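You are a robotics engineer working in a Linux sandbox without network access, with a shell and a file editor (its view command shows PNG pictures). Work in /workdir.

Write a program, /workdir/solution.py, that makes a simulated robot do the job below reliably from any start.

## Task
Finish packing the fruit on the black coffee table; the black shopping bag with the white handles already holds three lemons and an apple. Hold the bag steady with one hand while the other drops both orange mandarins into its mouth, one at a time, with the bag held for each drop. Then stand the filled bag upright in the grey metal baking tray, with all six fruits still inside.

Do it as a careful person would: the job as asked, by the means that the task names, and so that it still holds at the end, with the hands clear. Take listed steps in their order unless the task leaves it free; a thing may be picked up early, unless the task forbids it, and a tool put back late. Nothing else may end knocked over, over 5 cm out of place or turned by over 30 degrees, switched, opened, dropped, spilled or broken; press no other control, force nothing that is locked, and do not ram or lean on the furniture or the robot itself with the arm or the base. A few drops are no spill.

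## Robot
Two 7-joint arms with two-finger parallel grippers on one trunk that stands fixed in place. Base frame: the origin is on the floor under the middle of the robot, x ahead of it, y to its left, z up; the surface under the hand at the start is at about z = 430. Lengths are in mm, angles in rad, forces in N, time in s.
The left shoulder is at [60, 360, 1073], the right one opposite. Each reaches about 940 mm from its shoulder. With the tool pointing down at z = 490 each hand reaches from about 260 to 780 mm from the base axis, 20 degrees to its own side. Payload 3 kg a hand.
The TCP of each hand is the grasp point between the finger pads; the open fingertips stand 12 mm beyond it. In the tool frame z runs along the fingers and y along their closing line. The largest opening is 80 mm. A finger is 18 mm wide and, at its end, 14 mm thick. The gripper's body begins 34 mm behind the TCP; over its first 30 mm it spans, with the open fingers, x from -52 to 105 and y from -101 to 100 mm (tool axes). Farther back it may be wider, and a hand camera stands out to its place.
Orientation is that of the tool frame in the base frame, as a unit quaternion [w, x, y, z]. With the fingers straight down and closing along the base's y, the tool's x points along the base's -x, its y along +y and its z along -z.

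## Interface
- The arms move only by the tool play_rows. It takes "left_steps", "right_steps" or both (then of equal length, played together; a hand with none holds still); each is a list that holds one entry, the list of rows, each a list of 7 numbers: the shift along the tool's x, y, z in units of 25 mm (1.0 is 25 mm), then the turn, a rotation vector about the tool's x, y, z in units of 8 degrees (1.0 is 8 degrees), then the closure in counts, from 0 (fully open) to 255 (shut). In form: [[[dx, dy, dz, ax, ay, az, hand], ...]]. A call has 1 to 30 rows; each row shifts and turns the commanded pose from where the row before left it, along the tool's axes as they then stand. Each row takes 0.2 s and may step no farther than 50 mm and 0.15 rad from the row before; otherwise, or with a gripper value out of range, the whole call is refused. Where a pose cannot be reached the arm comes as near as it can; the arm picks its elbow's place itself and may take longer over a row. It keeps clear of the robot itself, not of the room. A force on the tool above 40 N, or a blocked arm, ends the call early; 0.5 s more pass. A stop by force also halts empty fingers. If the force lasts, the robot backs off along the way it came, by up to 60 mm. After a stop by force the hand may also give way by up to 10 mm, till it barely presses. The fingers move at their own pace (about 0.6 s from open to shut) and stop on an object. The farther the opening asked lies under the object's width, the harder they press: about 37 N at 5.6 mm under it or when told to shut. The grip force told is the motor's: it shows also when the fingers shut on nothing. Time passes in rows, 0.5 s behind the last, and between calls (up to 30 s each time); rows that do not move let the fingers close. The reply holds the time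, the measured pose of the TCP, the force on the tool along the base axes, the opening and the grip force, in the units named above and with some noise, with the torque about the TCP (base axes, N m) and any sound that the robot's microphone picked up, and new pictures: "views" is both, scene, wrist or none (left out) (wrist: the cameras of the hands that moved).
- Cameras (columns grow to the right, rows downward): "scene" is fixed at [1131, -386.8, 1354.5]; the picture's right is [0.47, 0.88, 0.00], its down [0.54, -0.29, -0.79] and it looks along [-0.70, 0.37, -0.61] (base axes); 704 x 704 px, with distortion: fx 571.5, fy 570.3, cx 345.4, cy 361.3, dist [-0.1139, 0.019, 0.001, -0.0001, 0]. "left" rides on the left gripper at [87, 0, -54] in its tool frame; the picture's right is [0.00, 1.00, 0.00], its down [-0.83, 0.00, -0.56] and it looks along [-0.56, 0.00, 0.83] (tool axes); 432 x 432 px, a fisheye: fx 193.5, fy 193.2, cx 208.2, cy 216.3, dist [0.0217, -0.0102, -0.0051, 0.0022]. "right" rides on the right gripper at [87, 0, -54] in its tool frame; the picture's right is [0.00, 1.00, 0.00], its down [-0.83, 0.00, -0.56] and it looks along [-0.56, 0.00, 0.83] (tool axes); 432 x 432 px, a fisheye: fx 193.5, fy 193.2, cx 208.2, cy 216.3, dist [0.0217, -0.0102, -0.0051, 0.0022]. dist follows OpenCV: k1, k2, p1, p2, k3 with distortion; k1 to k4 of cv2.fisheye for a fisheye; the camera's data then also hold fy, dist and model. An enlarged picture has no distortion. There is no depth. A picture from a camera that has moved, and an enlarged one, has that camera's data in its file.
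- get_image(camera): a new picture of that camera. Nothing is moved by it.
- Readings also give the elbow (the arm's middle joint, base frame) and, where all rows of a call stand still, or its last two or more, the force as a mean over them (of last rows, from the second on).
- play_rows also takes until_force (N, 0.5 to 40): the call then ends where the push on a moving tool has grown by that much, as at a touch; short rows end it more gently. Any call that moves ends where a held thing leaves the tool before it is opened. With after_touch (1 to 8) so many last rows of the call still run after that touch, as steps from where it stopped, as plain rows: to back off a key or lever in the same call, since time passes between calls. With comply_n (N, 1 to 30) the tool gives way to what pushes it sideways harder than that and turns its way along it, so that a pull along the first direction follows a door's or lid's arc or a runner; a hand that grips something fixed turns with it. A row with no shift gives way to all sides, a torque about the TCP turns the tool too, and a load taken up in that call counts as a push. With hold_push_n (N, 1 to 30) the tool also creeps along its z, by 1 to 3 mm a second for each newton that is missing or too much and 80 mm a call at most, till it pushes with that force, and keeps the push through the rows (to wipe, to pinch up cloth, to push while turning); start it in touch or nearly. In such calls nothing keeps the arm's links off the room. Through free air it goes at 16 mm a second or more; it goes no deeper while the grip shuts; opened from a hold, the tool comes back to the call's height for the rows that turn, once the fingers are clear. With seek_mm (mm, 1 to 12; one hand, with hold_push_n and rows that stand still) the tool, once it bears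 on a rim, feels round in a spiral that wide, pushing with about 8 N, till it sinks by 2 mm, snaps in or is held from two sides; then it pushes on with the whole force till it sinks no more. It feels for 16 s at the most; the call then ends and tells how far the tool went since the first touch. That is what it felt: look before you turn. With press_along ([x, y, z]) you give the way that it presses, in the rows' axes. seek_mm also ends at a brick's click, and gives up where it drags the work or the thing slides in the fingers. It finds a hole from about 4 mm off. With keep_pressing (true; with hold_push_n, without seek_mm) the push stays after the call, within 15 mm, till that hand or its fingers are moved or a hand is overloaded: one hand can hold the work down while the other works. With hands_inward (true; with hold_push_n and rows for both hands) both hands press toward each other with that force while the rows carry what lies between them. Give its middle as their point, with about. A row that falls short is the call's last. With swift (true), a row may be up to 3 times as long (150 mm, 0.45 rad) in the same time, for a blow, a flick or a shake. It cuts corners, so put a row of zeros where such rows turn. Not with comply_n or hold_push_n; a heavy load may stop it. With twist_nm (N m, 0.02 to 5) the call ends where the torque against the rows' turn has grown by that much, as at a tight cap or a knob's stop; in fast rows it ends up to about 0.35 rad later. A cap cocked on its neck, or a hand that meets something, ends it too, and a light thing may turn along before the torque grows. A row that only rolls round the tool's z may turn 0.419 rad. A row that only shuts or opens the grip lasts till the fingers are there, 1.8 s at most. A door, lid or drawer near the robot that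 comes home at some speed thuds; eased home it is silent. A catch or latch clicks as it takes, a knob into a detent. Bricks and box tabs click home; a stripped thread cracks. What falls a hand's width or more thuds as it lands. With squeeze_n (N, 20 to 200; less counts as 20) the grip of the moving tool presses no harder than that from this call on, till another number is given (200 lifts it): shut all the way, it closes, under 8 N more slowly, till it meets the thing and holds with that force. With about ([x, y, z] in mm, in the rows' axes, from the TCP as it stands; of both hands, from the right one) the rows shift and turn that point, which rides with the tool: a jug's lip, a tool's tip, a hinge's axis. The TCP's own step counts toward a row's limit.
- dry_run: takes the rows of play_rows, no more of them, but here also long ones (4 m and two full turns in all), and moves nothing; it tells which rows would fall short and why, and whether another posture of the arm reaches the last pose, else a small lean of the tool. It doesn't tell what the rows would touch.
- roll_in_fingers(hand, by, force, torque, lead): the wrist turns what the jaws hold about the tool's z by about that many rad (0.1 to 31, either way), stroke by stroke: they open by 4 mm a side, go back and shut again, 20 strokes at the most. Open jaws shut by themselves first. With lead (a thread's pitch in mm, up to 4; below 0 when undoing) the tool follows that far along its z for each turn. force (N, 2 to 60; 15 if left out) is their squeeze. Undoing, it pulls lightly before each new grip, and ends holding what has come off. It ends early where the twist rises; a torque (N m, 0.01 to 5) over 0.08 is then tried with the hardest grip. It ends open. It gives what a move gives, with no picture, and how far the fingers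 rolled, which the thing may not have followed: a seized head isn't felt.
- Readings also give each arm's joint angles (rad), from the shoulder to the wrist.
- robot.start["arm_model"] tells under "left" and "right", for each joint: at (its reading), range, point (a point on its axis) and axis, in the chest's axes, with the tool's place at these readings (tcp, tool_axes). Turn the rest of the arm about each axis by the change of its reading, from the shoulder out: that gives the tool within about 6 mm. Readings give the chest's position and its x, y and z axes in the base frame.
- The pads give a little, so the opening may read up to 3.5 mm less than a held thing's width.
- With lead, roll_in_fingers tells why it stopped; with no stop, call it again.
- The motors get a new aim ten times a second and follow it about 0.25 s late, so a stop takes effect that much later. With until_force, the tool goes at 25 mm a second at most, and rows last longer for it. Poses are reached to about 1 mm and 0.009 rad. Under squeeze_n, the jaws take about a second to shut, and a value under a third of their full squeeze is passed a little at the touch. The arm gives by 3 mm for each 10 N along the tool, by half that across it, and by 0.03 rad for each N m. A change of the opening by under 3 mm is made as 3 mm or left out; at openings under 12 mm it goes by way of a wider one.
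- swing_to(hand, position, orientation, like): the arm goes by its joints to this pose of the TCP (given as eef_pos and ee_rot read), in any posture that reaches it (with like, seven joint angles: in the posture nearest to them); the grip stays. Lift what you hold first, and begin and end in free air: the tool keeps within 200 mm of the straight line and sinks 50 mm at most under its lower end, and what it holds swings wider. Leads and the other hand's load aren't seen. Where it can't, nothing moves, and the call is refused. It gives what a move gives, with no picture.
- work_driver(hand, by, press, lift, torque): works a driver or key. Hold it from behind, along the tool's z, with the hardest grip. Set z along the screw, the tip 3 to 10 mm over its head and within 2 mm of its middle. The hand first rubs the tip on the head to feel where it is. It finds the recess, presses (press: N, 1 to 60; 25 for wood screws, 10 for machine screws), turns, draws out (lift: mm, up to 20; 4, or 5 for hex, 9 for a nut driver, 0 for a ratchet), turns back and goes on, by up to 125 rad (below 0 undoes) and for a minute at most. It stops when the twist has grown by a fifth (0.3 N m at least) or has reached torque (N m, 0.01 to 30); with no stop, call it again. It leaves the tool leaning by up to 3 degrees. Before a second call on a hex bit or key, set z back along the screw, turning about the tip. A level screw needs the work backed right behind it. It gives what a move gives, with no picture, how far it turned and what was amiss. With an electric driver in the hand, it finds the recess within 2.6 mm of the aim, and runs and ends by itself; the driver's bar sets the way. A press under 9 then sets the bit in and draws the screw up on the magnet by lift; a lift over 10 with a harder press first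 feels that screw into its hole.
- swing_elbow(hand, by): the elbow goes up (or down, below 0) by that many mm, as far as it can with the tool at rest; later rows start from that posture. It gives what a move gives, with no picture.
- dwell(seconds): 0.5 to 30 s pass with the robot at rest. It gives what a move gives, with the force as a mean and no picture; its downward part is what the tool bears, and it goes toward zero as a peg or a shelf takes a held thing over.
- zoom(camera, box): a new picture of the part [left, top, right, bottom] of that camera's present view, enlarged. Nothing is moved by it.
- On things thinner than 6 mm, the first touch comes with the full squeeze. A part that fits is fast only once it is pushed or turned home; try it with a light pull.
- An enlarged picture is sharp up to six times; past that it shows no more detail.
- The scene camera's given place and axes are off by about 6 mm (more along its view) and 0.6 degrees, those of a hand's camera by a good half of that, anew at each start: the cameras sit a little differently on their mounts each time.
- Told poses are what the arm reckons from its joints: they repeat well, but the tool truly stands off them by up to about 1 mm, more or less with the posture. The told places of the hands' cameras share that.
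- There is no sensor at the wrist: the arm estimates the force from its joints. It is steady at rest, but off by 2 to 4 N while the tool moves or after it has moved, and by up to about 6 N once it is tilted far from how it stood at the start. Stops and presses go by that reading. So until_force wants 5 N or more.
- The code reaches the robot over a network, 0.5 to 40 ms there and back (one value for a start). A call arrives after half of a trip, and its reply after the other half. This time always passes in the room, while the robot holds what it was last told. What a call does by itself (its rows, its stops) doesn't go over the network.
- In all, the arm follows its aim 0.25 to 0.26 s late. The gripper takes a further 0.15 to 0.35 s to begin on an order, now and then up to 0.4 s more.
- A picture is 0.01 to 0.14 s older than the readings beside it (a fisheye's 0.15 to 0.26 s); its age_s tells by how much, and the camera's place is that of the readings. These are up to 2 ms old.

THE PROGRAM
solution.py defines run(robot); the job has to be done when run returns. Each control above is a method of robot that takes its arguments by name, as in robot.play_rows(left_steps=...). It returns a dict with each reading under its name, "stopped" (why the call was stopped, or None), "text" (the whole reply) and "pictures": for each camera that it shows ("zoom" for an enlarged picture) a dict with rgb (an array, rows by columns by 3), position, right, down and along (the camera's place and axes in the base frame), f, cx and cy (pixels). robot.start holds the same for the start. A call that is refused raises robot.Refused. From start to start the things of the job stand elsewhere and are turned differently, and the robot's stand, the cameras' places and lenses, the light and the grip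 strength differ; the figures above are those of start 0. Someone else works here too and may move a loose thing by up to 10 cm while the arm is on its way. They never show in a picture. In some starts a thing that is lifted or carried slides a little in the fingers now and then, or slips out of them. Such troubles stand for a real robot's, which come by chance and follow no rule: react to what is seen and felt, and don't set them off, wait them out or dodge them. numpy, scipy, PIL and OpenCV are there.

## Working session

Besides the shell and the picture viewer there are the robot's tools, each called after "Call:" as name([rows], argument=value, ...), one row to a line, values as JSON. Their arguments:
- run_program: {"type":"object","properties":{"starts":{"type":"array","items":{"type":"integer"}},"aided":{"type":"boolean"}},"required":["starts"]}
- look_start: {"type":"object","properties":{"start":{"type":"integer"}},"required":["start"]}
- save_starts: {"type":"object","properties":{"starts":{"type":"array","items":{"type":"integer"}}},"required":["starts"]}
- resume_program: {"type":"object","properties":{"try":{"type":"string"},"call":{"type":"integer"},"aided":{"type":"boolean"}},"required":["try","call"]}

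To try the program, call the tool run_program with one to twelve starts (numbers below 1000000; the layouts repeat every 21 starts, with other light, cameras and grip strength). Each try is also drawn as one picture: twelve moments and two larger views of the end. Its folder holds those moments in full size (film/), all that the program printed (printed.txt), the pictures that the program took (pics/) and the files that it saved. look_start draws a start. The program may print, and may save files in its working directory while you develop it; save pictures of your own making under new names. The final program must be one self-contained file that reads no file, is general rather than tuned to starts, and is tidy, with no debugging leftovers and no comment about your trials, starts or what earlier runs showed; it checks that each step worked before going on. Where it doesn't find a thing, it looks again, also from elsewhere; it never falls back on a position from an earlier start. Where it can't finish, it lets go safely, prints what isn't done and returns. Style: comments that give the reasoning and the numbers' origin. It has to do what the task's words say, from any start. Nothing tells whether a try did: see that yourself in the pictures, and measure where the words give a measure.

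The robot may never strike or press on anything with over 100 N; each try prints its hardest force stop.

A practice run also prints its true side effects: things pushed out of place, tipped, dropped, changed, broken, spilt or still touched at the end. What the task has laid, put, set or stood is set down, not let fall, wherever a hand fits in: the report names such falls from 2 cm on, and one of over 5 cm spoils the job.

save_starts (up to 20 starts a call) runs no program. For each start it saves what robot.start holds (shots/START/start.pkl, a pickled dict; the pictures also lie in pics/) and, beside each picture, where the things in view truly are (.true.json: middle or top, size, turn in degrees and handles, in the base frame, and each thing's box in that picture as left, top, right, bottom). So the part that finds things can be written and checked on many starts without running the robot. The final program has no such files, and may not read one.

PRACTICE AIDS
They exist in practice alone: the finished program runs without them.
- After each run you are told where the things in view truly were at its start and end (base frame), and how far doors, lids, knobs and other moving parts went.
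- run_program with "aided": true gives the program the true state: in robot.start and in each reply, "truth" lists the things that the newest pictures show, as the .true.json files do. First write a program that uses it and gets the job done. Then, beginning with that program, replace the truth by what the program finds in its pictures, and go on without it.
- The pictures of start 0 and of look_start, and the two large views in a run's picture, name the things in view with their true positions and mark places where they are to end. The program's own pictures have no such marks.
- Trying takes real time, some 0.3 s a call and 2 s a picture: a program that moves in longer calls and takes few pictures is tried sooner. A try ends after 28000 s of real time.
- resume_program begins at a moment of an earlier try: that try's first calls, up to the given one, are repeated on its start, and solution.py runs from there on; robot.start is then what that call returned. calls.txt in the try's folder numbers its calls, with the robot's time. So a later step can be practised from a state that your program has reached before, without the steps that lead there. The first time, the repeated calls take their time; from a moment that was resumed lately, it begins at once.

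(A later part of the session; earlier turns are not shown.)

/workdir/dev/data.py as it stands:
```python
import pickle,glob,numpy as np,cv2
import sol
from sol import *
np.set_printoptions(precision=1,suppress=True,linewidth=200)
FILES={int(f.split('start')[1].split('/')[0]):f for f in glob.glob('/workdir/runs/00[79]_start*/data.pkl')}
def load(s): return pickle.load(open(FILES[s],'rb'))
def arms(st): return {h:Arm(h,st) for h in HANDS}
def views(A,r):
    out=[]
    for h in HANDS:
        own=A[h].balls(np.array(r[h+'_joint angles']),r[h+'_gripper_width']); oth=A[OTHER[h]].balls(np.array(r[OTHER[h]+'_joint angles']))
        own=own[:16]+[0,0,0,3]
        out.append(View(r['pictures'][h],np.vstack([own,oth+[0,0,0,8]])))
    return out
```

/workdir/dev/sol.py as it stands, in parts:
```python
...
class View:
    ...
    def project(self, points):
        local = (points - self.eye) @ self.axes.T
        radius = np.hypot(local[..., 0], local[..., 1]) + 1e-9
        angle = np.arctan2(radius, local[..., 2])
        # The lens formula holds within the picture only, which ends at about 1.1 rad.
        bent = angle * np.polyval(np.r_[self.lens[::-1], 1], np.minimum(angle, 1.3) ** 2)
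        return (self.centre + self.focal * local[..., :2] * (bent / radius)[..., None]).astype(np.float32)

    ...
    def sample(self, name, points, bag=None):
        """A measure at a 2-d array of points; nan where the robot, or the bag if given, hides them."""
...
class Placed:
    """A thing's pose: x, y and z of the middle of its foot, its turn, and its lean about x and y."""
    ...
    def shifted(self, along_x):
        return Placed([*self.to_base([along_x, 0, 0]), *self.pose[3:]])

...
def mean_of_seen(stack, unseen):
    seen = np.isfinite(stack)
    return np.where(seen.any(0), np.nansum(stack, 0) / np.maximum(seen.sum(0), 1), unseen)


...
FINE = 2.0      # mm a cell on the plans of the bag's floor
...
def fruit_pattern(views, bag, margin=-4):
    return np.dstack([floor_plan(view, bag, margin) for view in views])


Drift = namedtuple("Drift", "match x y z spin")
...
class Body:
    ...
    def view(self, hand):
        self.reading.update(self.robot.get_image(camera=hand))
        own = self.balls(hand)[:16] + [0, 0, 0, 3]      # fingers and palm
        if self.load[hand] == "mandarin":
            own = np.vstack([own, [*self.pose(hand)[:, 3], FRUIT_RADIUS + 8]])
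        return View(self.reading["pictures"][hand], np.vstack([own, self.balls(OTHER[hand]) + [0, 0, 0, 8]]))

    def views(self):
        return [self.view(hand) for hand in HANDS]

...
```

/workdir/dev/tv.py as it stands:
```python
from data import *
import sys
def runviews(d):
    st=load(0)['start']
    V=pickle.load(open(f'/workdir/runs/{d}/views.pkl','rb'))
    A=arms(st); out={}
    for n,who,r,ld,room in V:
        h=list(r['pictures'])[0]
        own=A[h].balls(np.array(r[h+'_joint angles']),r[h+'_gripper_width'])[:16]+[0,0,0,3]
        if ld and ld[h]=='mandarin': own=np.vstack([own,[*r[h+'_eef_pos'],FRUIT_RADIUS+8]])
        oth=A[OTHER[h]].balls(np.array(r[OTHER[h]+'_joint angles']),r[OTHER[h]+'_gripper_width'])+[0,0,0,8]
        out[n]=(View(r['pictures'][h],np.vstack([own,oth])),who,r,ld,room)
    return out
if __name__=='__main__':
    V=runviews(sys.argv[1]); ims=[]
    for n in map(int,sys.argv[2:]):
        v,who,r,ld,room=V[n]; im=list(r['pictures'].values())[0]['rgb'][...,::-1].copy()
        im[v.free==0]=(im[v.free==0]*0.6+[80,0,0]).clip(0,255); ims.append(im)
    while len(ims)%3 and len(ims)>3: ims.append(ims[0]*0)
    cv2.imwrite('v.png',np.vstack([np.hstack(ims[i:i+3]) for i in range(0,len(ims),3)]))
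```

View /workdir/dev/v1.png

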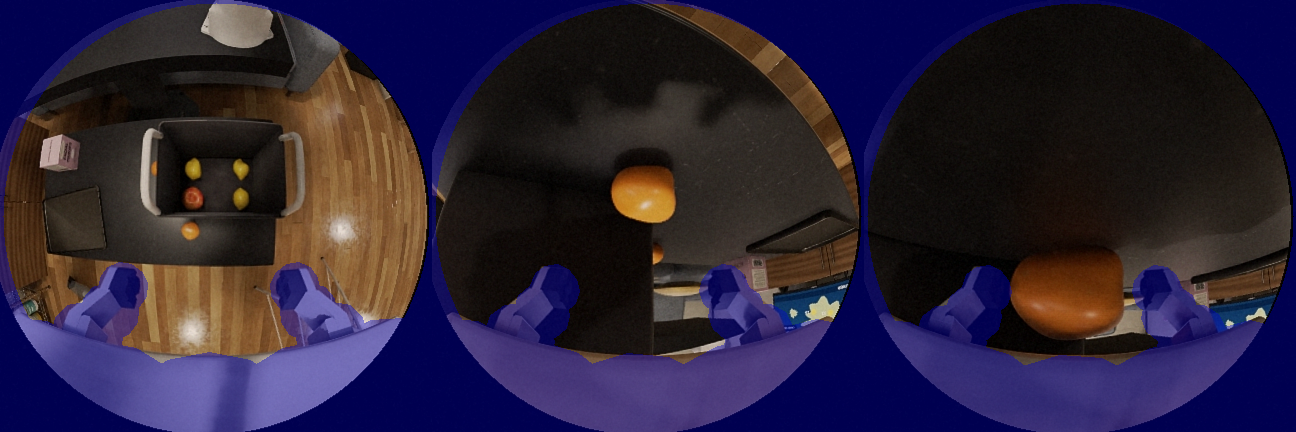

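```bash
cd /workdir/dev; cat > t46.py <<'E'
from sets import *
import sys
def cf(view,guess):
    span = np.arange(-48, 49, 1.5)
    flat = np.stack(np.meshgrid(span, span), -1)
    radius = np.linalg.norm(flat, axis=-1)
    middle = np.array(guess, float)
    for _ in range(6):
        across = view.across(middle)
        patch = view.sample("warm", middle + flat @ across)
        blob = (patch > 0.5) & (radius < 36)
        if not blob.any(): return None
        sight = middle + flat[blob].mean(0) @ across - view.eye
        weighted = sight * [1, 1, 5]
        middle = view.eye + sight * (weighted @ (guess - view.eye)) / (weighted @ sight)
    narrow, wide = np.sqrt(np.linalg.eigvalsh(np.cov(flat[blob].T)))
    return patch,[np.isfinite(patch[radius < 27]).mean(),mean_of_seen(patch[radius < 24], 0),mean_of_seen(patch[(radius > 38) & (radius < 46)], 1),wide/narrow,np.linalg.norm((middle-guess)[:2])]
np.set_printoptions(precision=2)
R=[];ims=[]
for f in sorted(glob.glob('/workdir/runs/0[12][8912]_start*/views.pkl')+glob.glob('/workdir/runs/020_start*/views.pkl')):
    name=f.split('/')[3]
    if name[:3] in('011','012'): continue
    V=runviews(name); k=0
    for n,(v,who,r,ld,room) in V.items():
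        h=list(r['pictures'])[0]; p=np.array(r[h+'_eef_pos'])
        if 'see_mandarin' in who and p[2]<480:
            k+=1
            if k>3: break
            o=cf(v,np.array([*p[:2],454.]))
            if o is None: print(name,n,None); continue
            a=np.array(o[1],float); R.append(a)
            if a[0]<.95 or a[1]<.9 or a[2]>.12 or a[3]>1.4: print(name,n,a); ims.append(cv2.resize(np.nan_to_num(o[0],nan=.4)*255,None,fx=3,fy=3))
R=np.array(R); print(len(R),np.percentile(R,[0,10,50,90,100],axis=0))
cv2.imwrite('v.png',np.hstack(ims[-7:]))
E
python3 t46.py
```

```text
018_start27 20 [1.   0.98 0.19 1.11 1.02]
018_start27 35 [1.   1.   0.15 1.13 2.42]
018_start31 20 [1.   0.96 0.19 1.16 2.72]
018_start34 28 [1.   0.99 0.13 1.16 2.93]
019_start51 27 [1.   1.   0.19 1.15 1.86]
020_start3 33 [1.   0.97 0.19 1.18 2.23]
020_start3 48 [1.   0.98 0.14 1.18 2.45]
021_start69 19 [1.   1.   0.12 1.21 3.  ]
021_start78 48 [1.   0.97 0.13 1.05 3.81]
021_start82 19 [1.   0.99 0.15 1.11 0.85]
022_start101 19 [1.   0.95 0.2  1.17 6.14]
022_start101 34 [1.   0.97 0.13 1.06 3.31]
022_start124 19 [1.   0.89 0.1  1.12 3.03]
022_start65 19 [1.   0.95 0.14 1.05 4.25]
022_start70 10 [1.   0.99 0.34 1.22 5.34]
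022_start70 20 [1.   0.98 0.3  1.25 5.98]
022_start70 30 [1.   0.99 0.32 1.22 5.62]
74 [[1.   0.89 0.   1.01 0.08]
 [1.   0.96 0.   1.08 1.08]
 [1.   0.99 0.06 1.17 2.96]
 [1.   1.   0.18 1.26 5.98]
 [1.   1.   0.34 1.34 8.74]][ WARN:0@22.595] global loadsave.cpp:1063 imwrite_ Unsupported depth image for selected encoder is fallbacked to CV_8U.
```

View /workdir/dev/v.png

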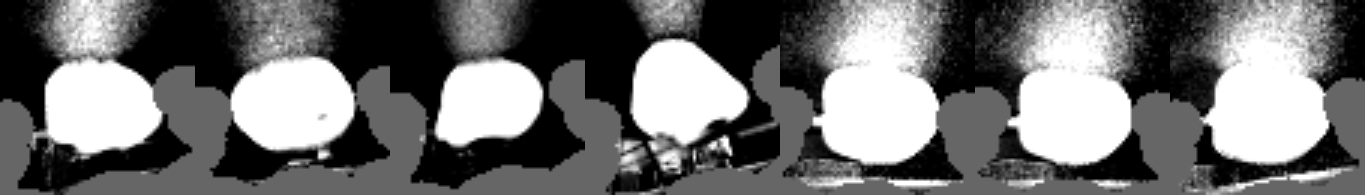

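```bash
cd /workdir/dev; cat > t47.py <<'E'
from sets import *
import sys
span = np.arange(-48, 49, 1.5); flat = np.stack(np.meshgrid(span, span), -1); radius = np.linalg.norm(flat, axis=-1)
np.set_printoptions(precision=2)
ims=[];out=[]
for f in sorted(glob.glob('/workdir/runs/0[12][890 12]_start*/views.pkl')):
    name=f.split('/')[3]
    if name[:3] in('010','011','012'): continue
    V=runviews(name); k=0
    for n,(v,who,r,ld,room) in V.items():
        h=list(r['pictures'])[0]; p=np.array(r[h+'_eef_pos'])
        if 'see_mandarin' in who and p[2]<480:
            k+=1
            if k>2: break
            m=np.array([*p[:2],454.]); uv=v.project(m+flat@v.across(m))
            im=cv2.remap(cv2.GaussianBlur(r['pictures'][h]['rgb'].astype(np.float32),(0,0),.6),uv,None,cv2.INTER_LINEAR)
            w=v.sample('warm',m+flat@v.across(m)); c=im[...,0]-im[...,2]
            inner=c[(radius<19)&(w>.5)]; ring=c[(radius>36)&(radius<46)&(w>.5)&(im[...,1]<70)]
            out.append([np.percentile(inner,3),np.median(inner),np.median(ring) if len(ring)>30 else 0,np.percentile(ring,90) if len(ring)>30 else 0])
o=np.array(out); print(np.percentile(o,[0,5,25,50,75,95,100],axis=0).round())
print(np.percentile(o[:,3]/o[:,1],[50,90,100]),np.percentile(o[:,0]/o[:,1],[0,10,50]))
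E
python3 t47.py
```

```text
[[ 15.  40.   0.   0.]
 [ 21.  43.   0.   0.]
 [ 29.  55.   0.   0.]
 [ 38.  69.   0.   0.]
 [ 47.  85.   0.   0.]
 [ 74. 112.  21.  40.]
 [ 93. 145.  42.  94.]]
[0.   0.32 0.91] [0.24 0.39 0.59]
```

```bash
cd /workdir/dev; python3 tv.py 022_start71 100 101 104 105 107 108 116 117; cp v.png v1.png;  grep "get_i" ../runs/022_start124/log.txt | grep "track" | cut -c1-30 | awk '{print $1}' | tr '\n' ' '; python3 tv.py 022_start124 72 73 86 87 93 94
```

```text
72 73 76 77 79 80 82 83 86 87 90 91 93 94 
```

View /workdir/dev/v1.png

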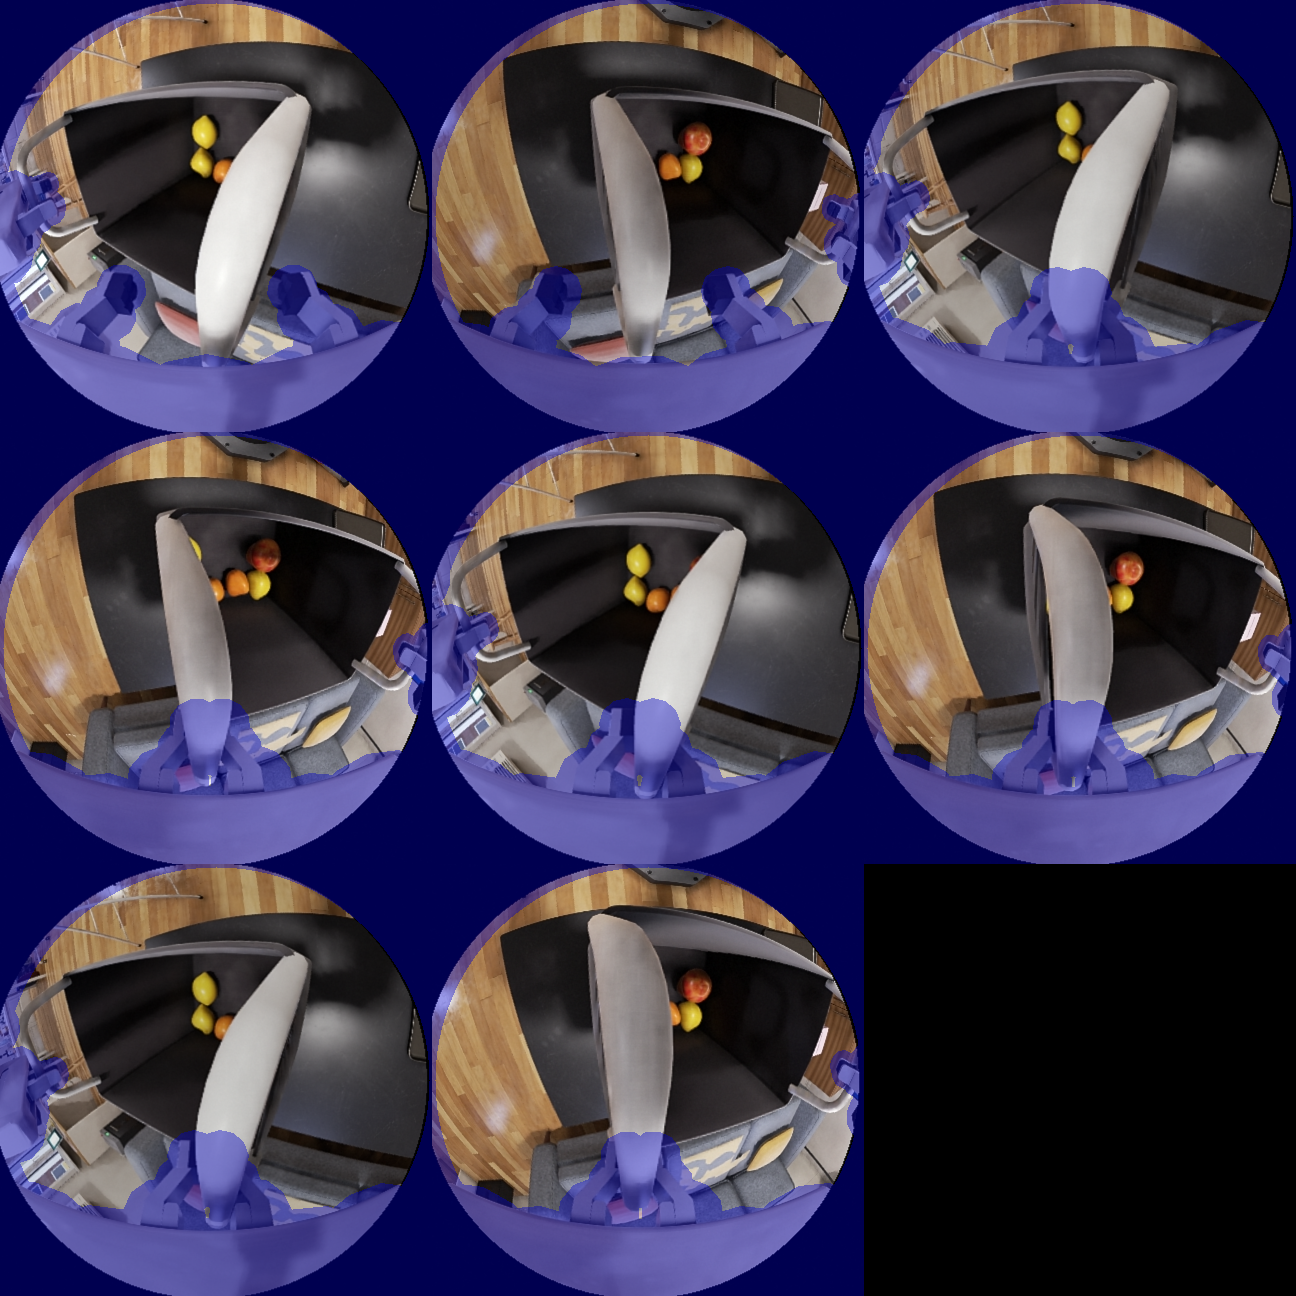

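View /workdir/dev/v.png

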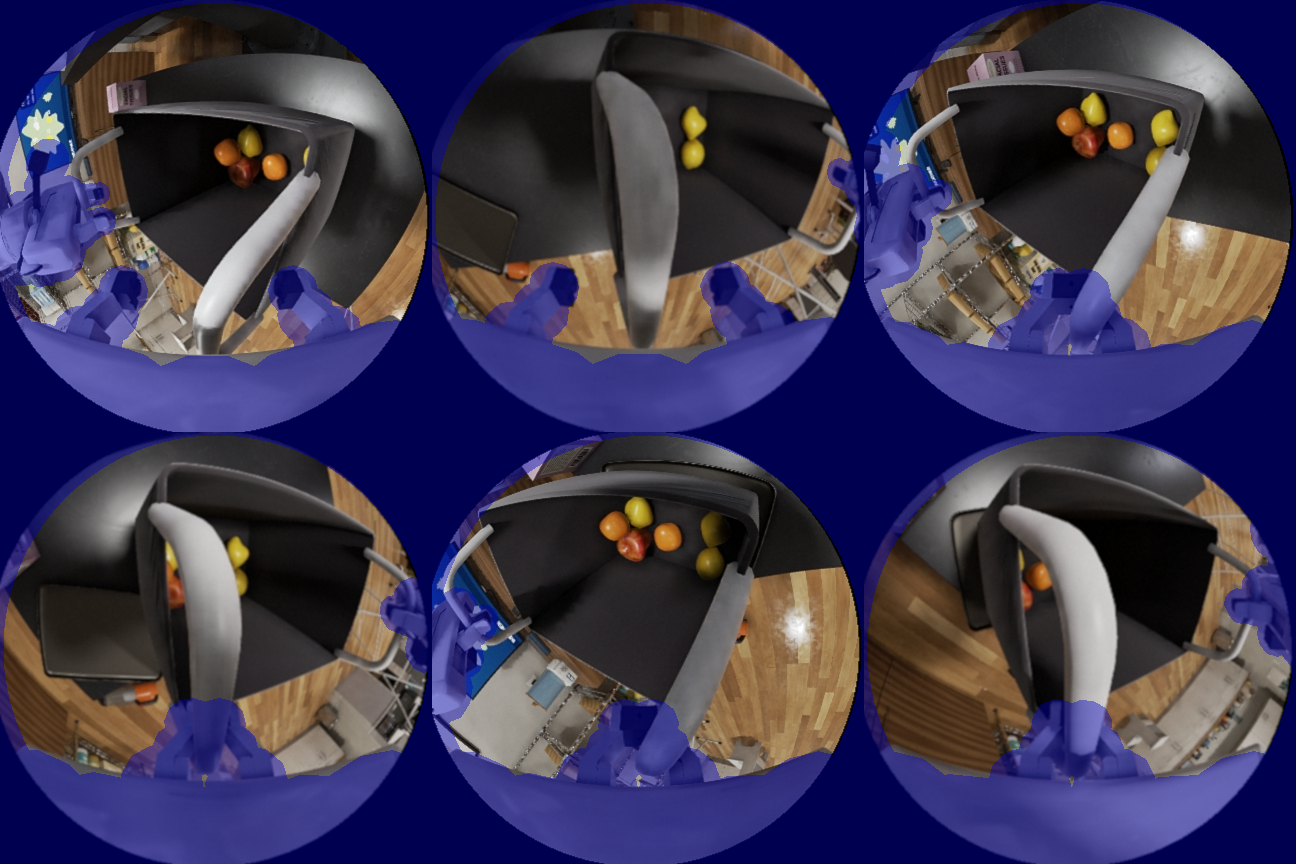

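```bash
cd /workdir/dev; cat > t48.py <<'E'
from sets import *
import sys
def drift2(pattern, views, bag, reach=60):
    found=[]
    for z, spin in itertools.product(range(-30, 11, 5), np.radians(range(-5, 6))):
        wider = fruit_pattern(views, Placed(bag.pose + [0, 0, z, spin, 0, 0]), reach - 4)
        _, match, _, (y, x) = cv2.minMaxLoc(cv2.matchTemplate(wider, pattern, cv2.TM_CCOEFF_NORMED))
        found.append(Drift(match, x * FINE - reach, y * FINE - reach, z, spin))
    return max(found)
for f in sorted(sum([glob.glob(f'/workdir/runs/{p}/views.pkl') for p in sys.argv[1:]],[])):
    name=f.split('/')[3]; V=runviews(name); ns=[n for n in V if ('track_fruit' in V[n][1] or 'see_bag<take' in V[n][1]) and 'left' in V[n][2]['pictures']]
    out=[];pat=None;hang=0;k=0
    for i,n in enumerate(ns):
        vs=[V[n][0],V[n+1][0]]; who=V[n][1]
        if 'see_bag' in who:
            k+=1
            if k>2: break
            if i+1>=len(ns) or 'see_bag' in V[ns[i+1]][1]: continue
            prev=Placed(V[ns[i+1]][4][1]); pat=fruit_pattern(vs,prev); hang=0; out.append('\n   '); continue
        bag=Placed(V[n][4][1])
        d=drift2(pat,vs,bag.shifted(hang)); hang+=d.x
        out.append('%s[%.2f %d(%d) %d %d %d]'%('S' if 'note_st' in who else 'h',d.match,d.x,hang,d.y,d.z,np.degrees(d.spin).round()))
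        pat=fruit_pattern(vs,bag.shifted(hang))
        if 'note_st' in who:
            hang=0
            pat=fruit_pattern(vs,Placed(bag.shifted(d.x if False else float(out[-1].split('(')[1].split(')')[0])).pose+[0,0,0,d.spin,0,0]))
    print(name,*out,flush=True)
E
(python3 t48.py '020_*' '021_*' > a.txt & python3 t48.py '022_*' > b.txt; wait); cat a.txt b.txt
```

```text
020_start1 
    S[0.83 2(2) 0 0 -1] h[0.98 18(18) 0 -5 0] S[0.94 -16(2) 0 10 -2] h[0.96 4(4) -2 -5 0] h[0.94 0(4) 2 0 1] h[0.96 0(4) 0 -5 -1] S[0.98 -2(2) 2 5 1]
020_start12 
    S[0.75 -2(-2) 0 0 -1] h[0.97 -8(-8) 0 -5 0] S[0.83 2(-6) -2 5 0] h[0.95 -6(-6) 0 -5 1] S[0.94 4(-2) 0 5 1] h[0.97 -2(-2) 0 -5 0] h[0.58 12(10) -16 -20 -5] 
    S[0.70 -2(-2) 2 0 0] h[0.96 14(14) 2 -10 1] h[0.86 -6(8) -4 5 -1] h[0.87 2(10) -4 5 0] S[0.98 0(10) 4 5 0] h[0.97 2(2) -2 -10 0] S[0.94 0(2) -2 10 0]
020_start20 
    S[0.81 2(2) 2 -5 1] h[0.98 -14(-14) 2 -5 0] S[0.97 10(-4) -4 5 1] h[0.97 -6(-6) 2 -5 1] h[0.95 2(-4) 0 0 0] h[0.91 0(-4) 0 -5 0] S[0.73 0(-4) -6 10 0]
020_start3 
    S[0.83 0(0) 0 0 0] h[0.97 20(20) 0 -10 0] S[0.94 -14(6) 0 5 1] h[0.98 8(8) 0 -5 1] h[0.90 2(10) -4 0 1] h[0.94 2(12) 2 0 -1] S[0.55 8(20) 6 10 -4] h[0.54 -6(-6) -2 -25 2]
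021_start67 
    S[0.79 0(0) -4 -5 -2] h[0.90 22(22) 0 -5 1] S[0.96 -18(4) 0 5 -2] h[0.96 8(8) 4 -5 0] h[0.98 2(10) -2 0 0] h[0.95 0(10) 2 5 0] S[0.86 -2(8) -6 5 -2]
021_start69 
    S[0.73 0(0) -2 0 -1] h[0.95 -12(-12) -2 -5 0] S[0.96 8(-4) 2 5 1] h[0.97 0(0) -2 -5 0] h[0.84 -4(-4) 0 0 1] h[0.85 -4(-8) 0 0 0] S[0.87 6(-2) -4 5 2]
021_start75 
    S[0.88 0(0) 0 0 0] h[0.97 -12(-12) 0 -5 0] S[0.97 10(-2) 0 5 1] h[0.98 -2(-2) 2 -5 0] h[0.76 -2(-4) -4 0 1] h[0.84 -2(-6) -6 0 0] S[0.97 6(0) 4 5 -1]
021_start76 
    S[0.73 -2(-2) 0 0 0] h[0.90 -14(-14) 6 -5 0] S[0.87 10(-4) -2 5 -1] h[0.96 0(0) -2 -5 0] h[0.96 0(0) -4 0 0] h[0.91 -2(-2) -2 0 0] S[0.95 2(0) 0 5 -1]
021_start78 
    S[0.75 0(0) -2 0 0] h[0.96 -8(-8) -2 -5 0] S[0.93 6(-2) 0 5 1] h[0.94 0(0) 0 -5 -1] h[0.80 -4(-4) -2 0 1] h[0.81 0(-4) -2 -5 -1] S[0.93 4(0) 0 10 0]
021_start80 
    S[0.78 -2(-2) 0 0 -1] h[0.97 -6(-6) 2 -5 0] S[0.96 4(-2) -2 5 0] h[0.97 -2(-2) 0 -5 0] h[0.89 -8(-10) 2 0 0] h[0.87 -2(-12) 4 5 -1] S[0.83 6(-6) 0 5 -2]
021_start81 
    S[0.83 0(0) 0 0 -1] h[0.96 -12(-12) 2 -5 1] S[0.92 10(-2) 0 5 -1] h[0.98 0(0) 0 -5 0] h[0.89 -4(-4) -4 0 0] h[0.83 -4(-8) 0 0 -1] S[0.85 6(-2) 4 0 -1]
021_start82 
    S[0.77 2(2) 2 0 1] h[0.96 -16(-16) 2 -5 0] S[0.92 10(-6) 0 5 2] h[0.94 -14(-14) 2 -5 0] S[0.92 8(-6) -2 5 1] h[0.98 -10(-10) 2 -5 0] S[0.91 8(-2) -4 5 1] h[0.93 -2(-2) 2 -5 1] h[0.79 2(0) 2 5 0]
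022_start101 
    S[0.71 0(0) -2 0 0] h[0.93 -14(-14) 8 -5 0] S[0.82 4(-10) 0 5 -1] h[0.98 6(6) -2 -5 0] S[0.98 -2(4) 0 5 -1] h[0.96 0(0) 2 -5 0] h[0.91 -6(-6) -2 0 0] h[0.88 -4(-10) 2 0 0] S[0.83 8(-2) 4 5 -1]
022_start103 
    S[0.63 2(2) 2 -5 1] h[0.97 -22(-22) -2 -5 0] S[0.89 18(-4) 0 0 2] h[0.90 -4(-4) 4 -5 -1] h[0.70 4(0) 6 0 1] h[0.66 -2(-2) 2 10 0] S[0.86 -4(-6) 4 10 0]
022_start124 
    S[0.66 2(2) 2 -5 1] h[0.98 -16(-16) -2 -5 0] S[0.98 12(-4) 4 5 1] h[0.98 -2(-2) 0 -5 0] h[0.73 0(-2) 4 5 0] h[0.70 0(-2) 6 10 0] S[0.94 -2(-4) 4 10 0]
022_start63 
    S[0.77 0(0) -2 0 -1] h[0.95 -6(-6) 0 -5 0] S[0.92 2(-4) 0 5 0] h[0.97 -2(-2) 2 -5 0] h[0.84 0(-2) 2 0 0] h[0.87 -2(-4) 2 0 0] S[0.92 2(-2) 2 0 0]
022_start65 
    S[0.75 0(0) 0 0 0] h[0.95 -12(-12) -4 -5 -1] S[0.91 10(-2) 0 5 1] h[0.95 -2(-2) 2 -10 0] h[0.92 0(-2) 0 5 -1] h[0.96 -2(-4) 0 0 0] S[0.89 2(-2) 0 5 1]
022_start68 
    S[0.81 0(0) -2 0 0] h[0.98 -6(-6) 2 -5 0] S[0.97 4(-2) -4 5 1] h[0.96 0(0) 2 -5 -1] h[0.90 0(0) 2 0 1] h[0.87 0(0) -6 0 1] S[0.97 0(0) 2 5 0]
022_start70
022_start71 
    S[0.71 -2(-2) -4 -5 -1] h[0.88 36(36) 2 -5 -1] S[0.76 -28(8) -4 5 -2] h[0.86 26(26) 4 -5 -1] S[0.74 -18(8) -6 10 -1] h[0.81 14(14) 12 -20 -2] 
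    S[0.72 -4(-4) -2 0 1] h[0.95 32(32) -2 -5 -1] S[0.64 -20(12) -4 10 0] h[0.88 26(26) 8 -15 1] S[0.59 -22(4) -10 10 -4] h[0.54 16(16) 20 -30 2]
```

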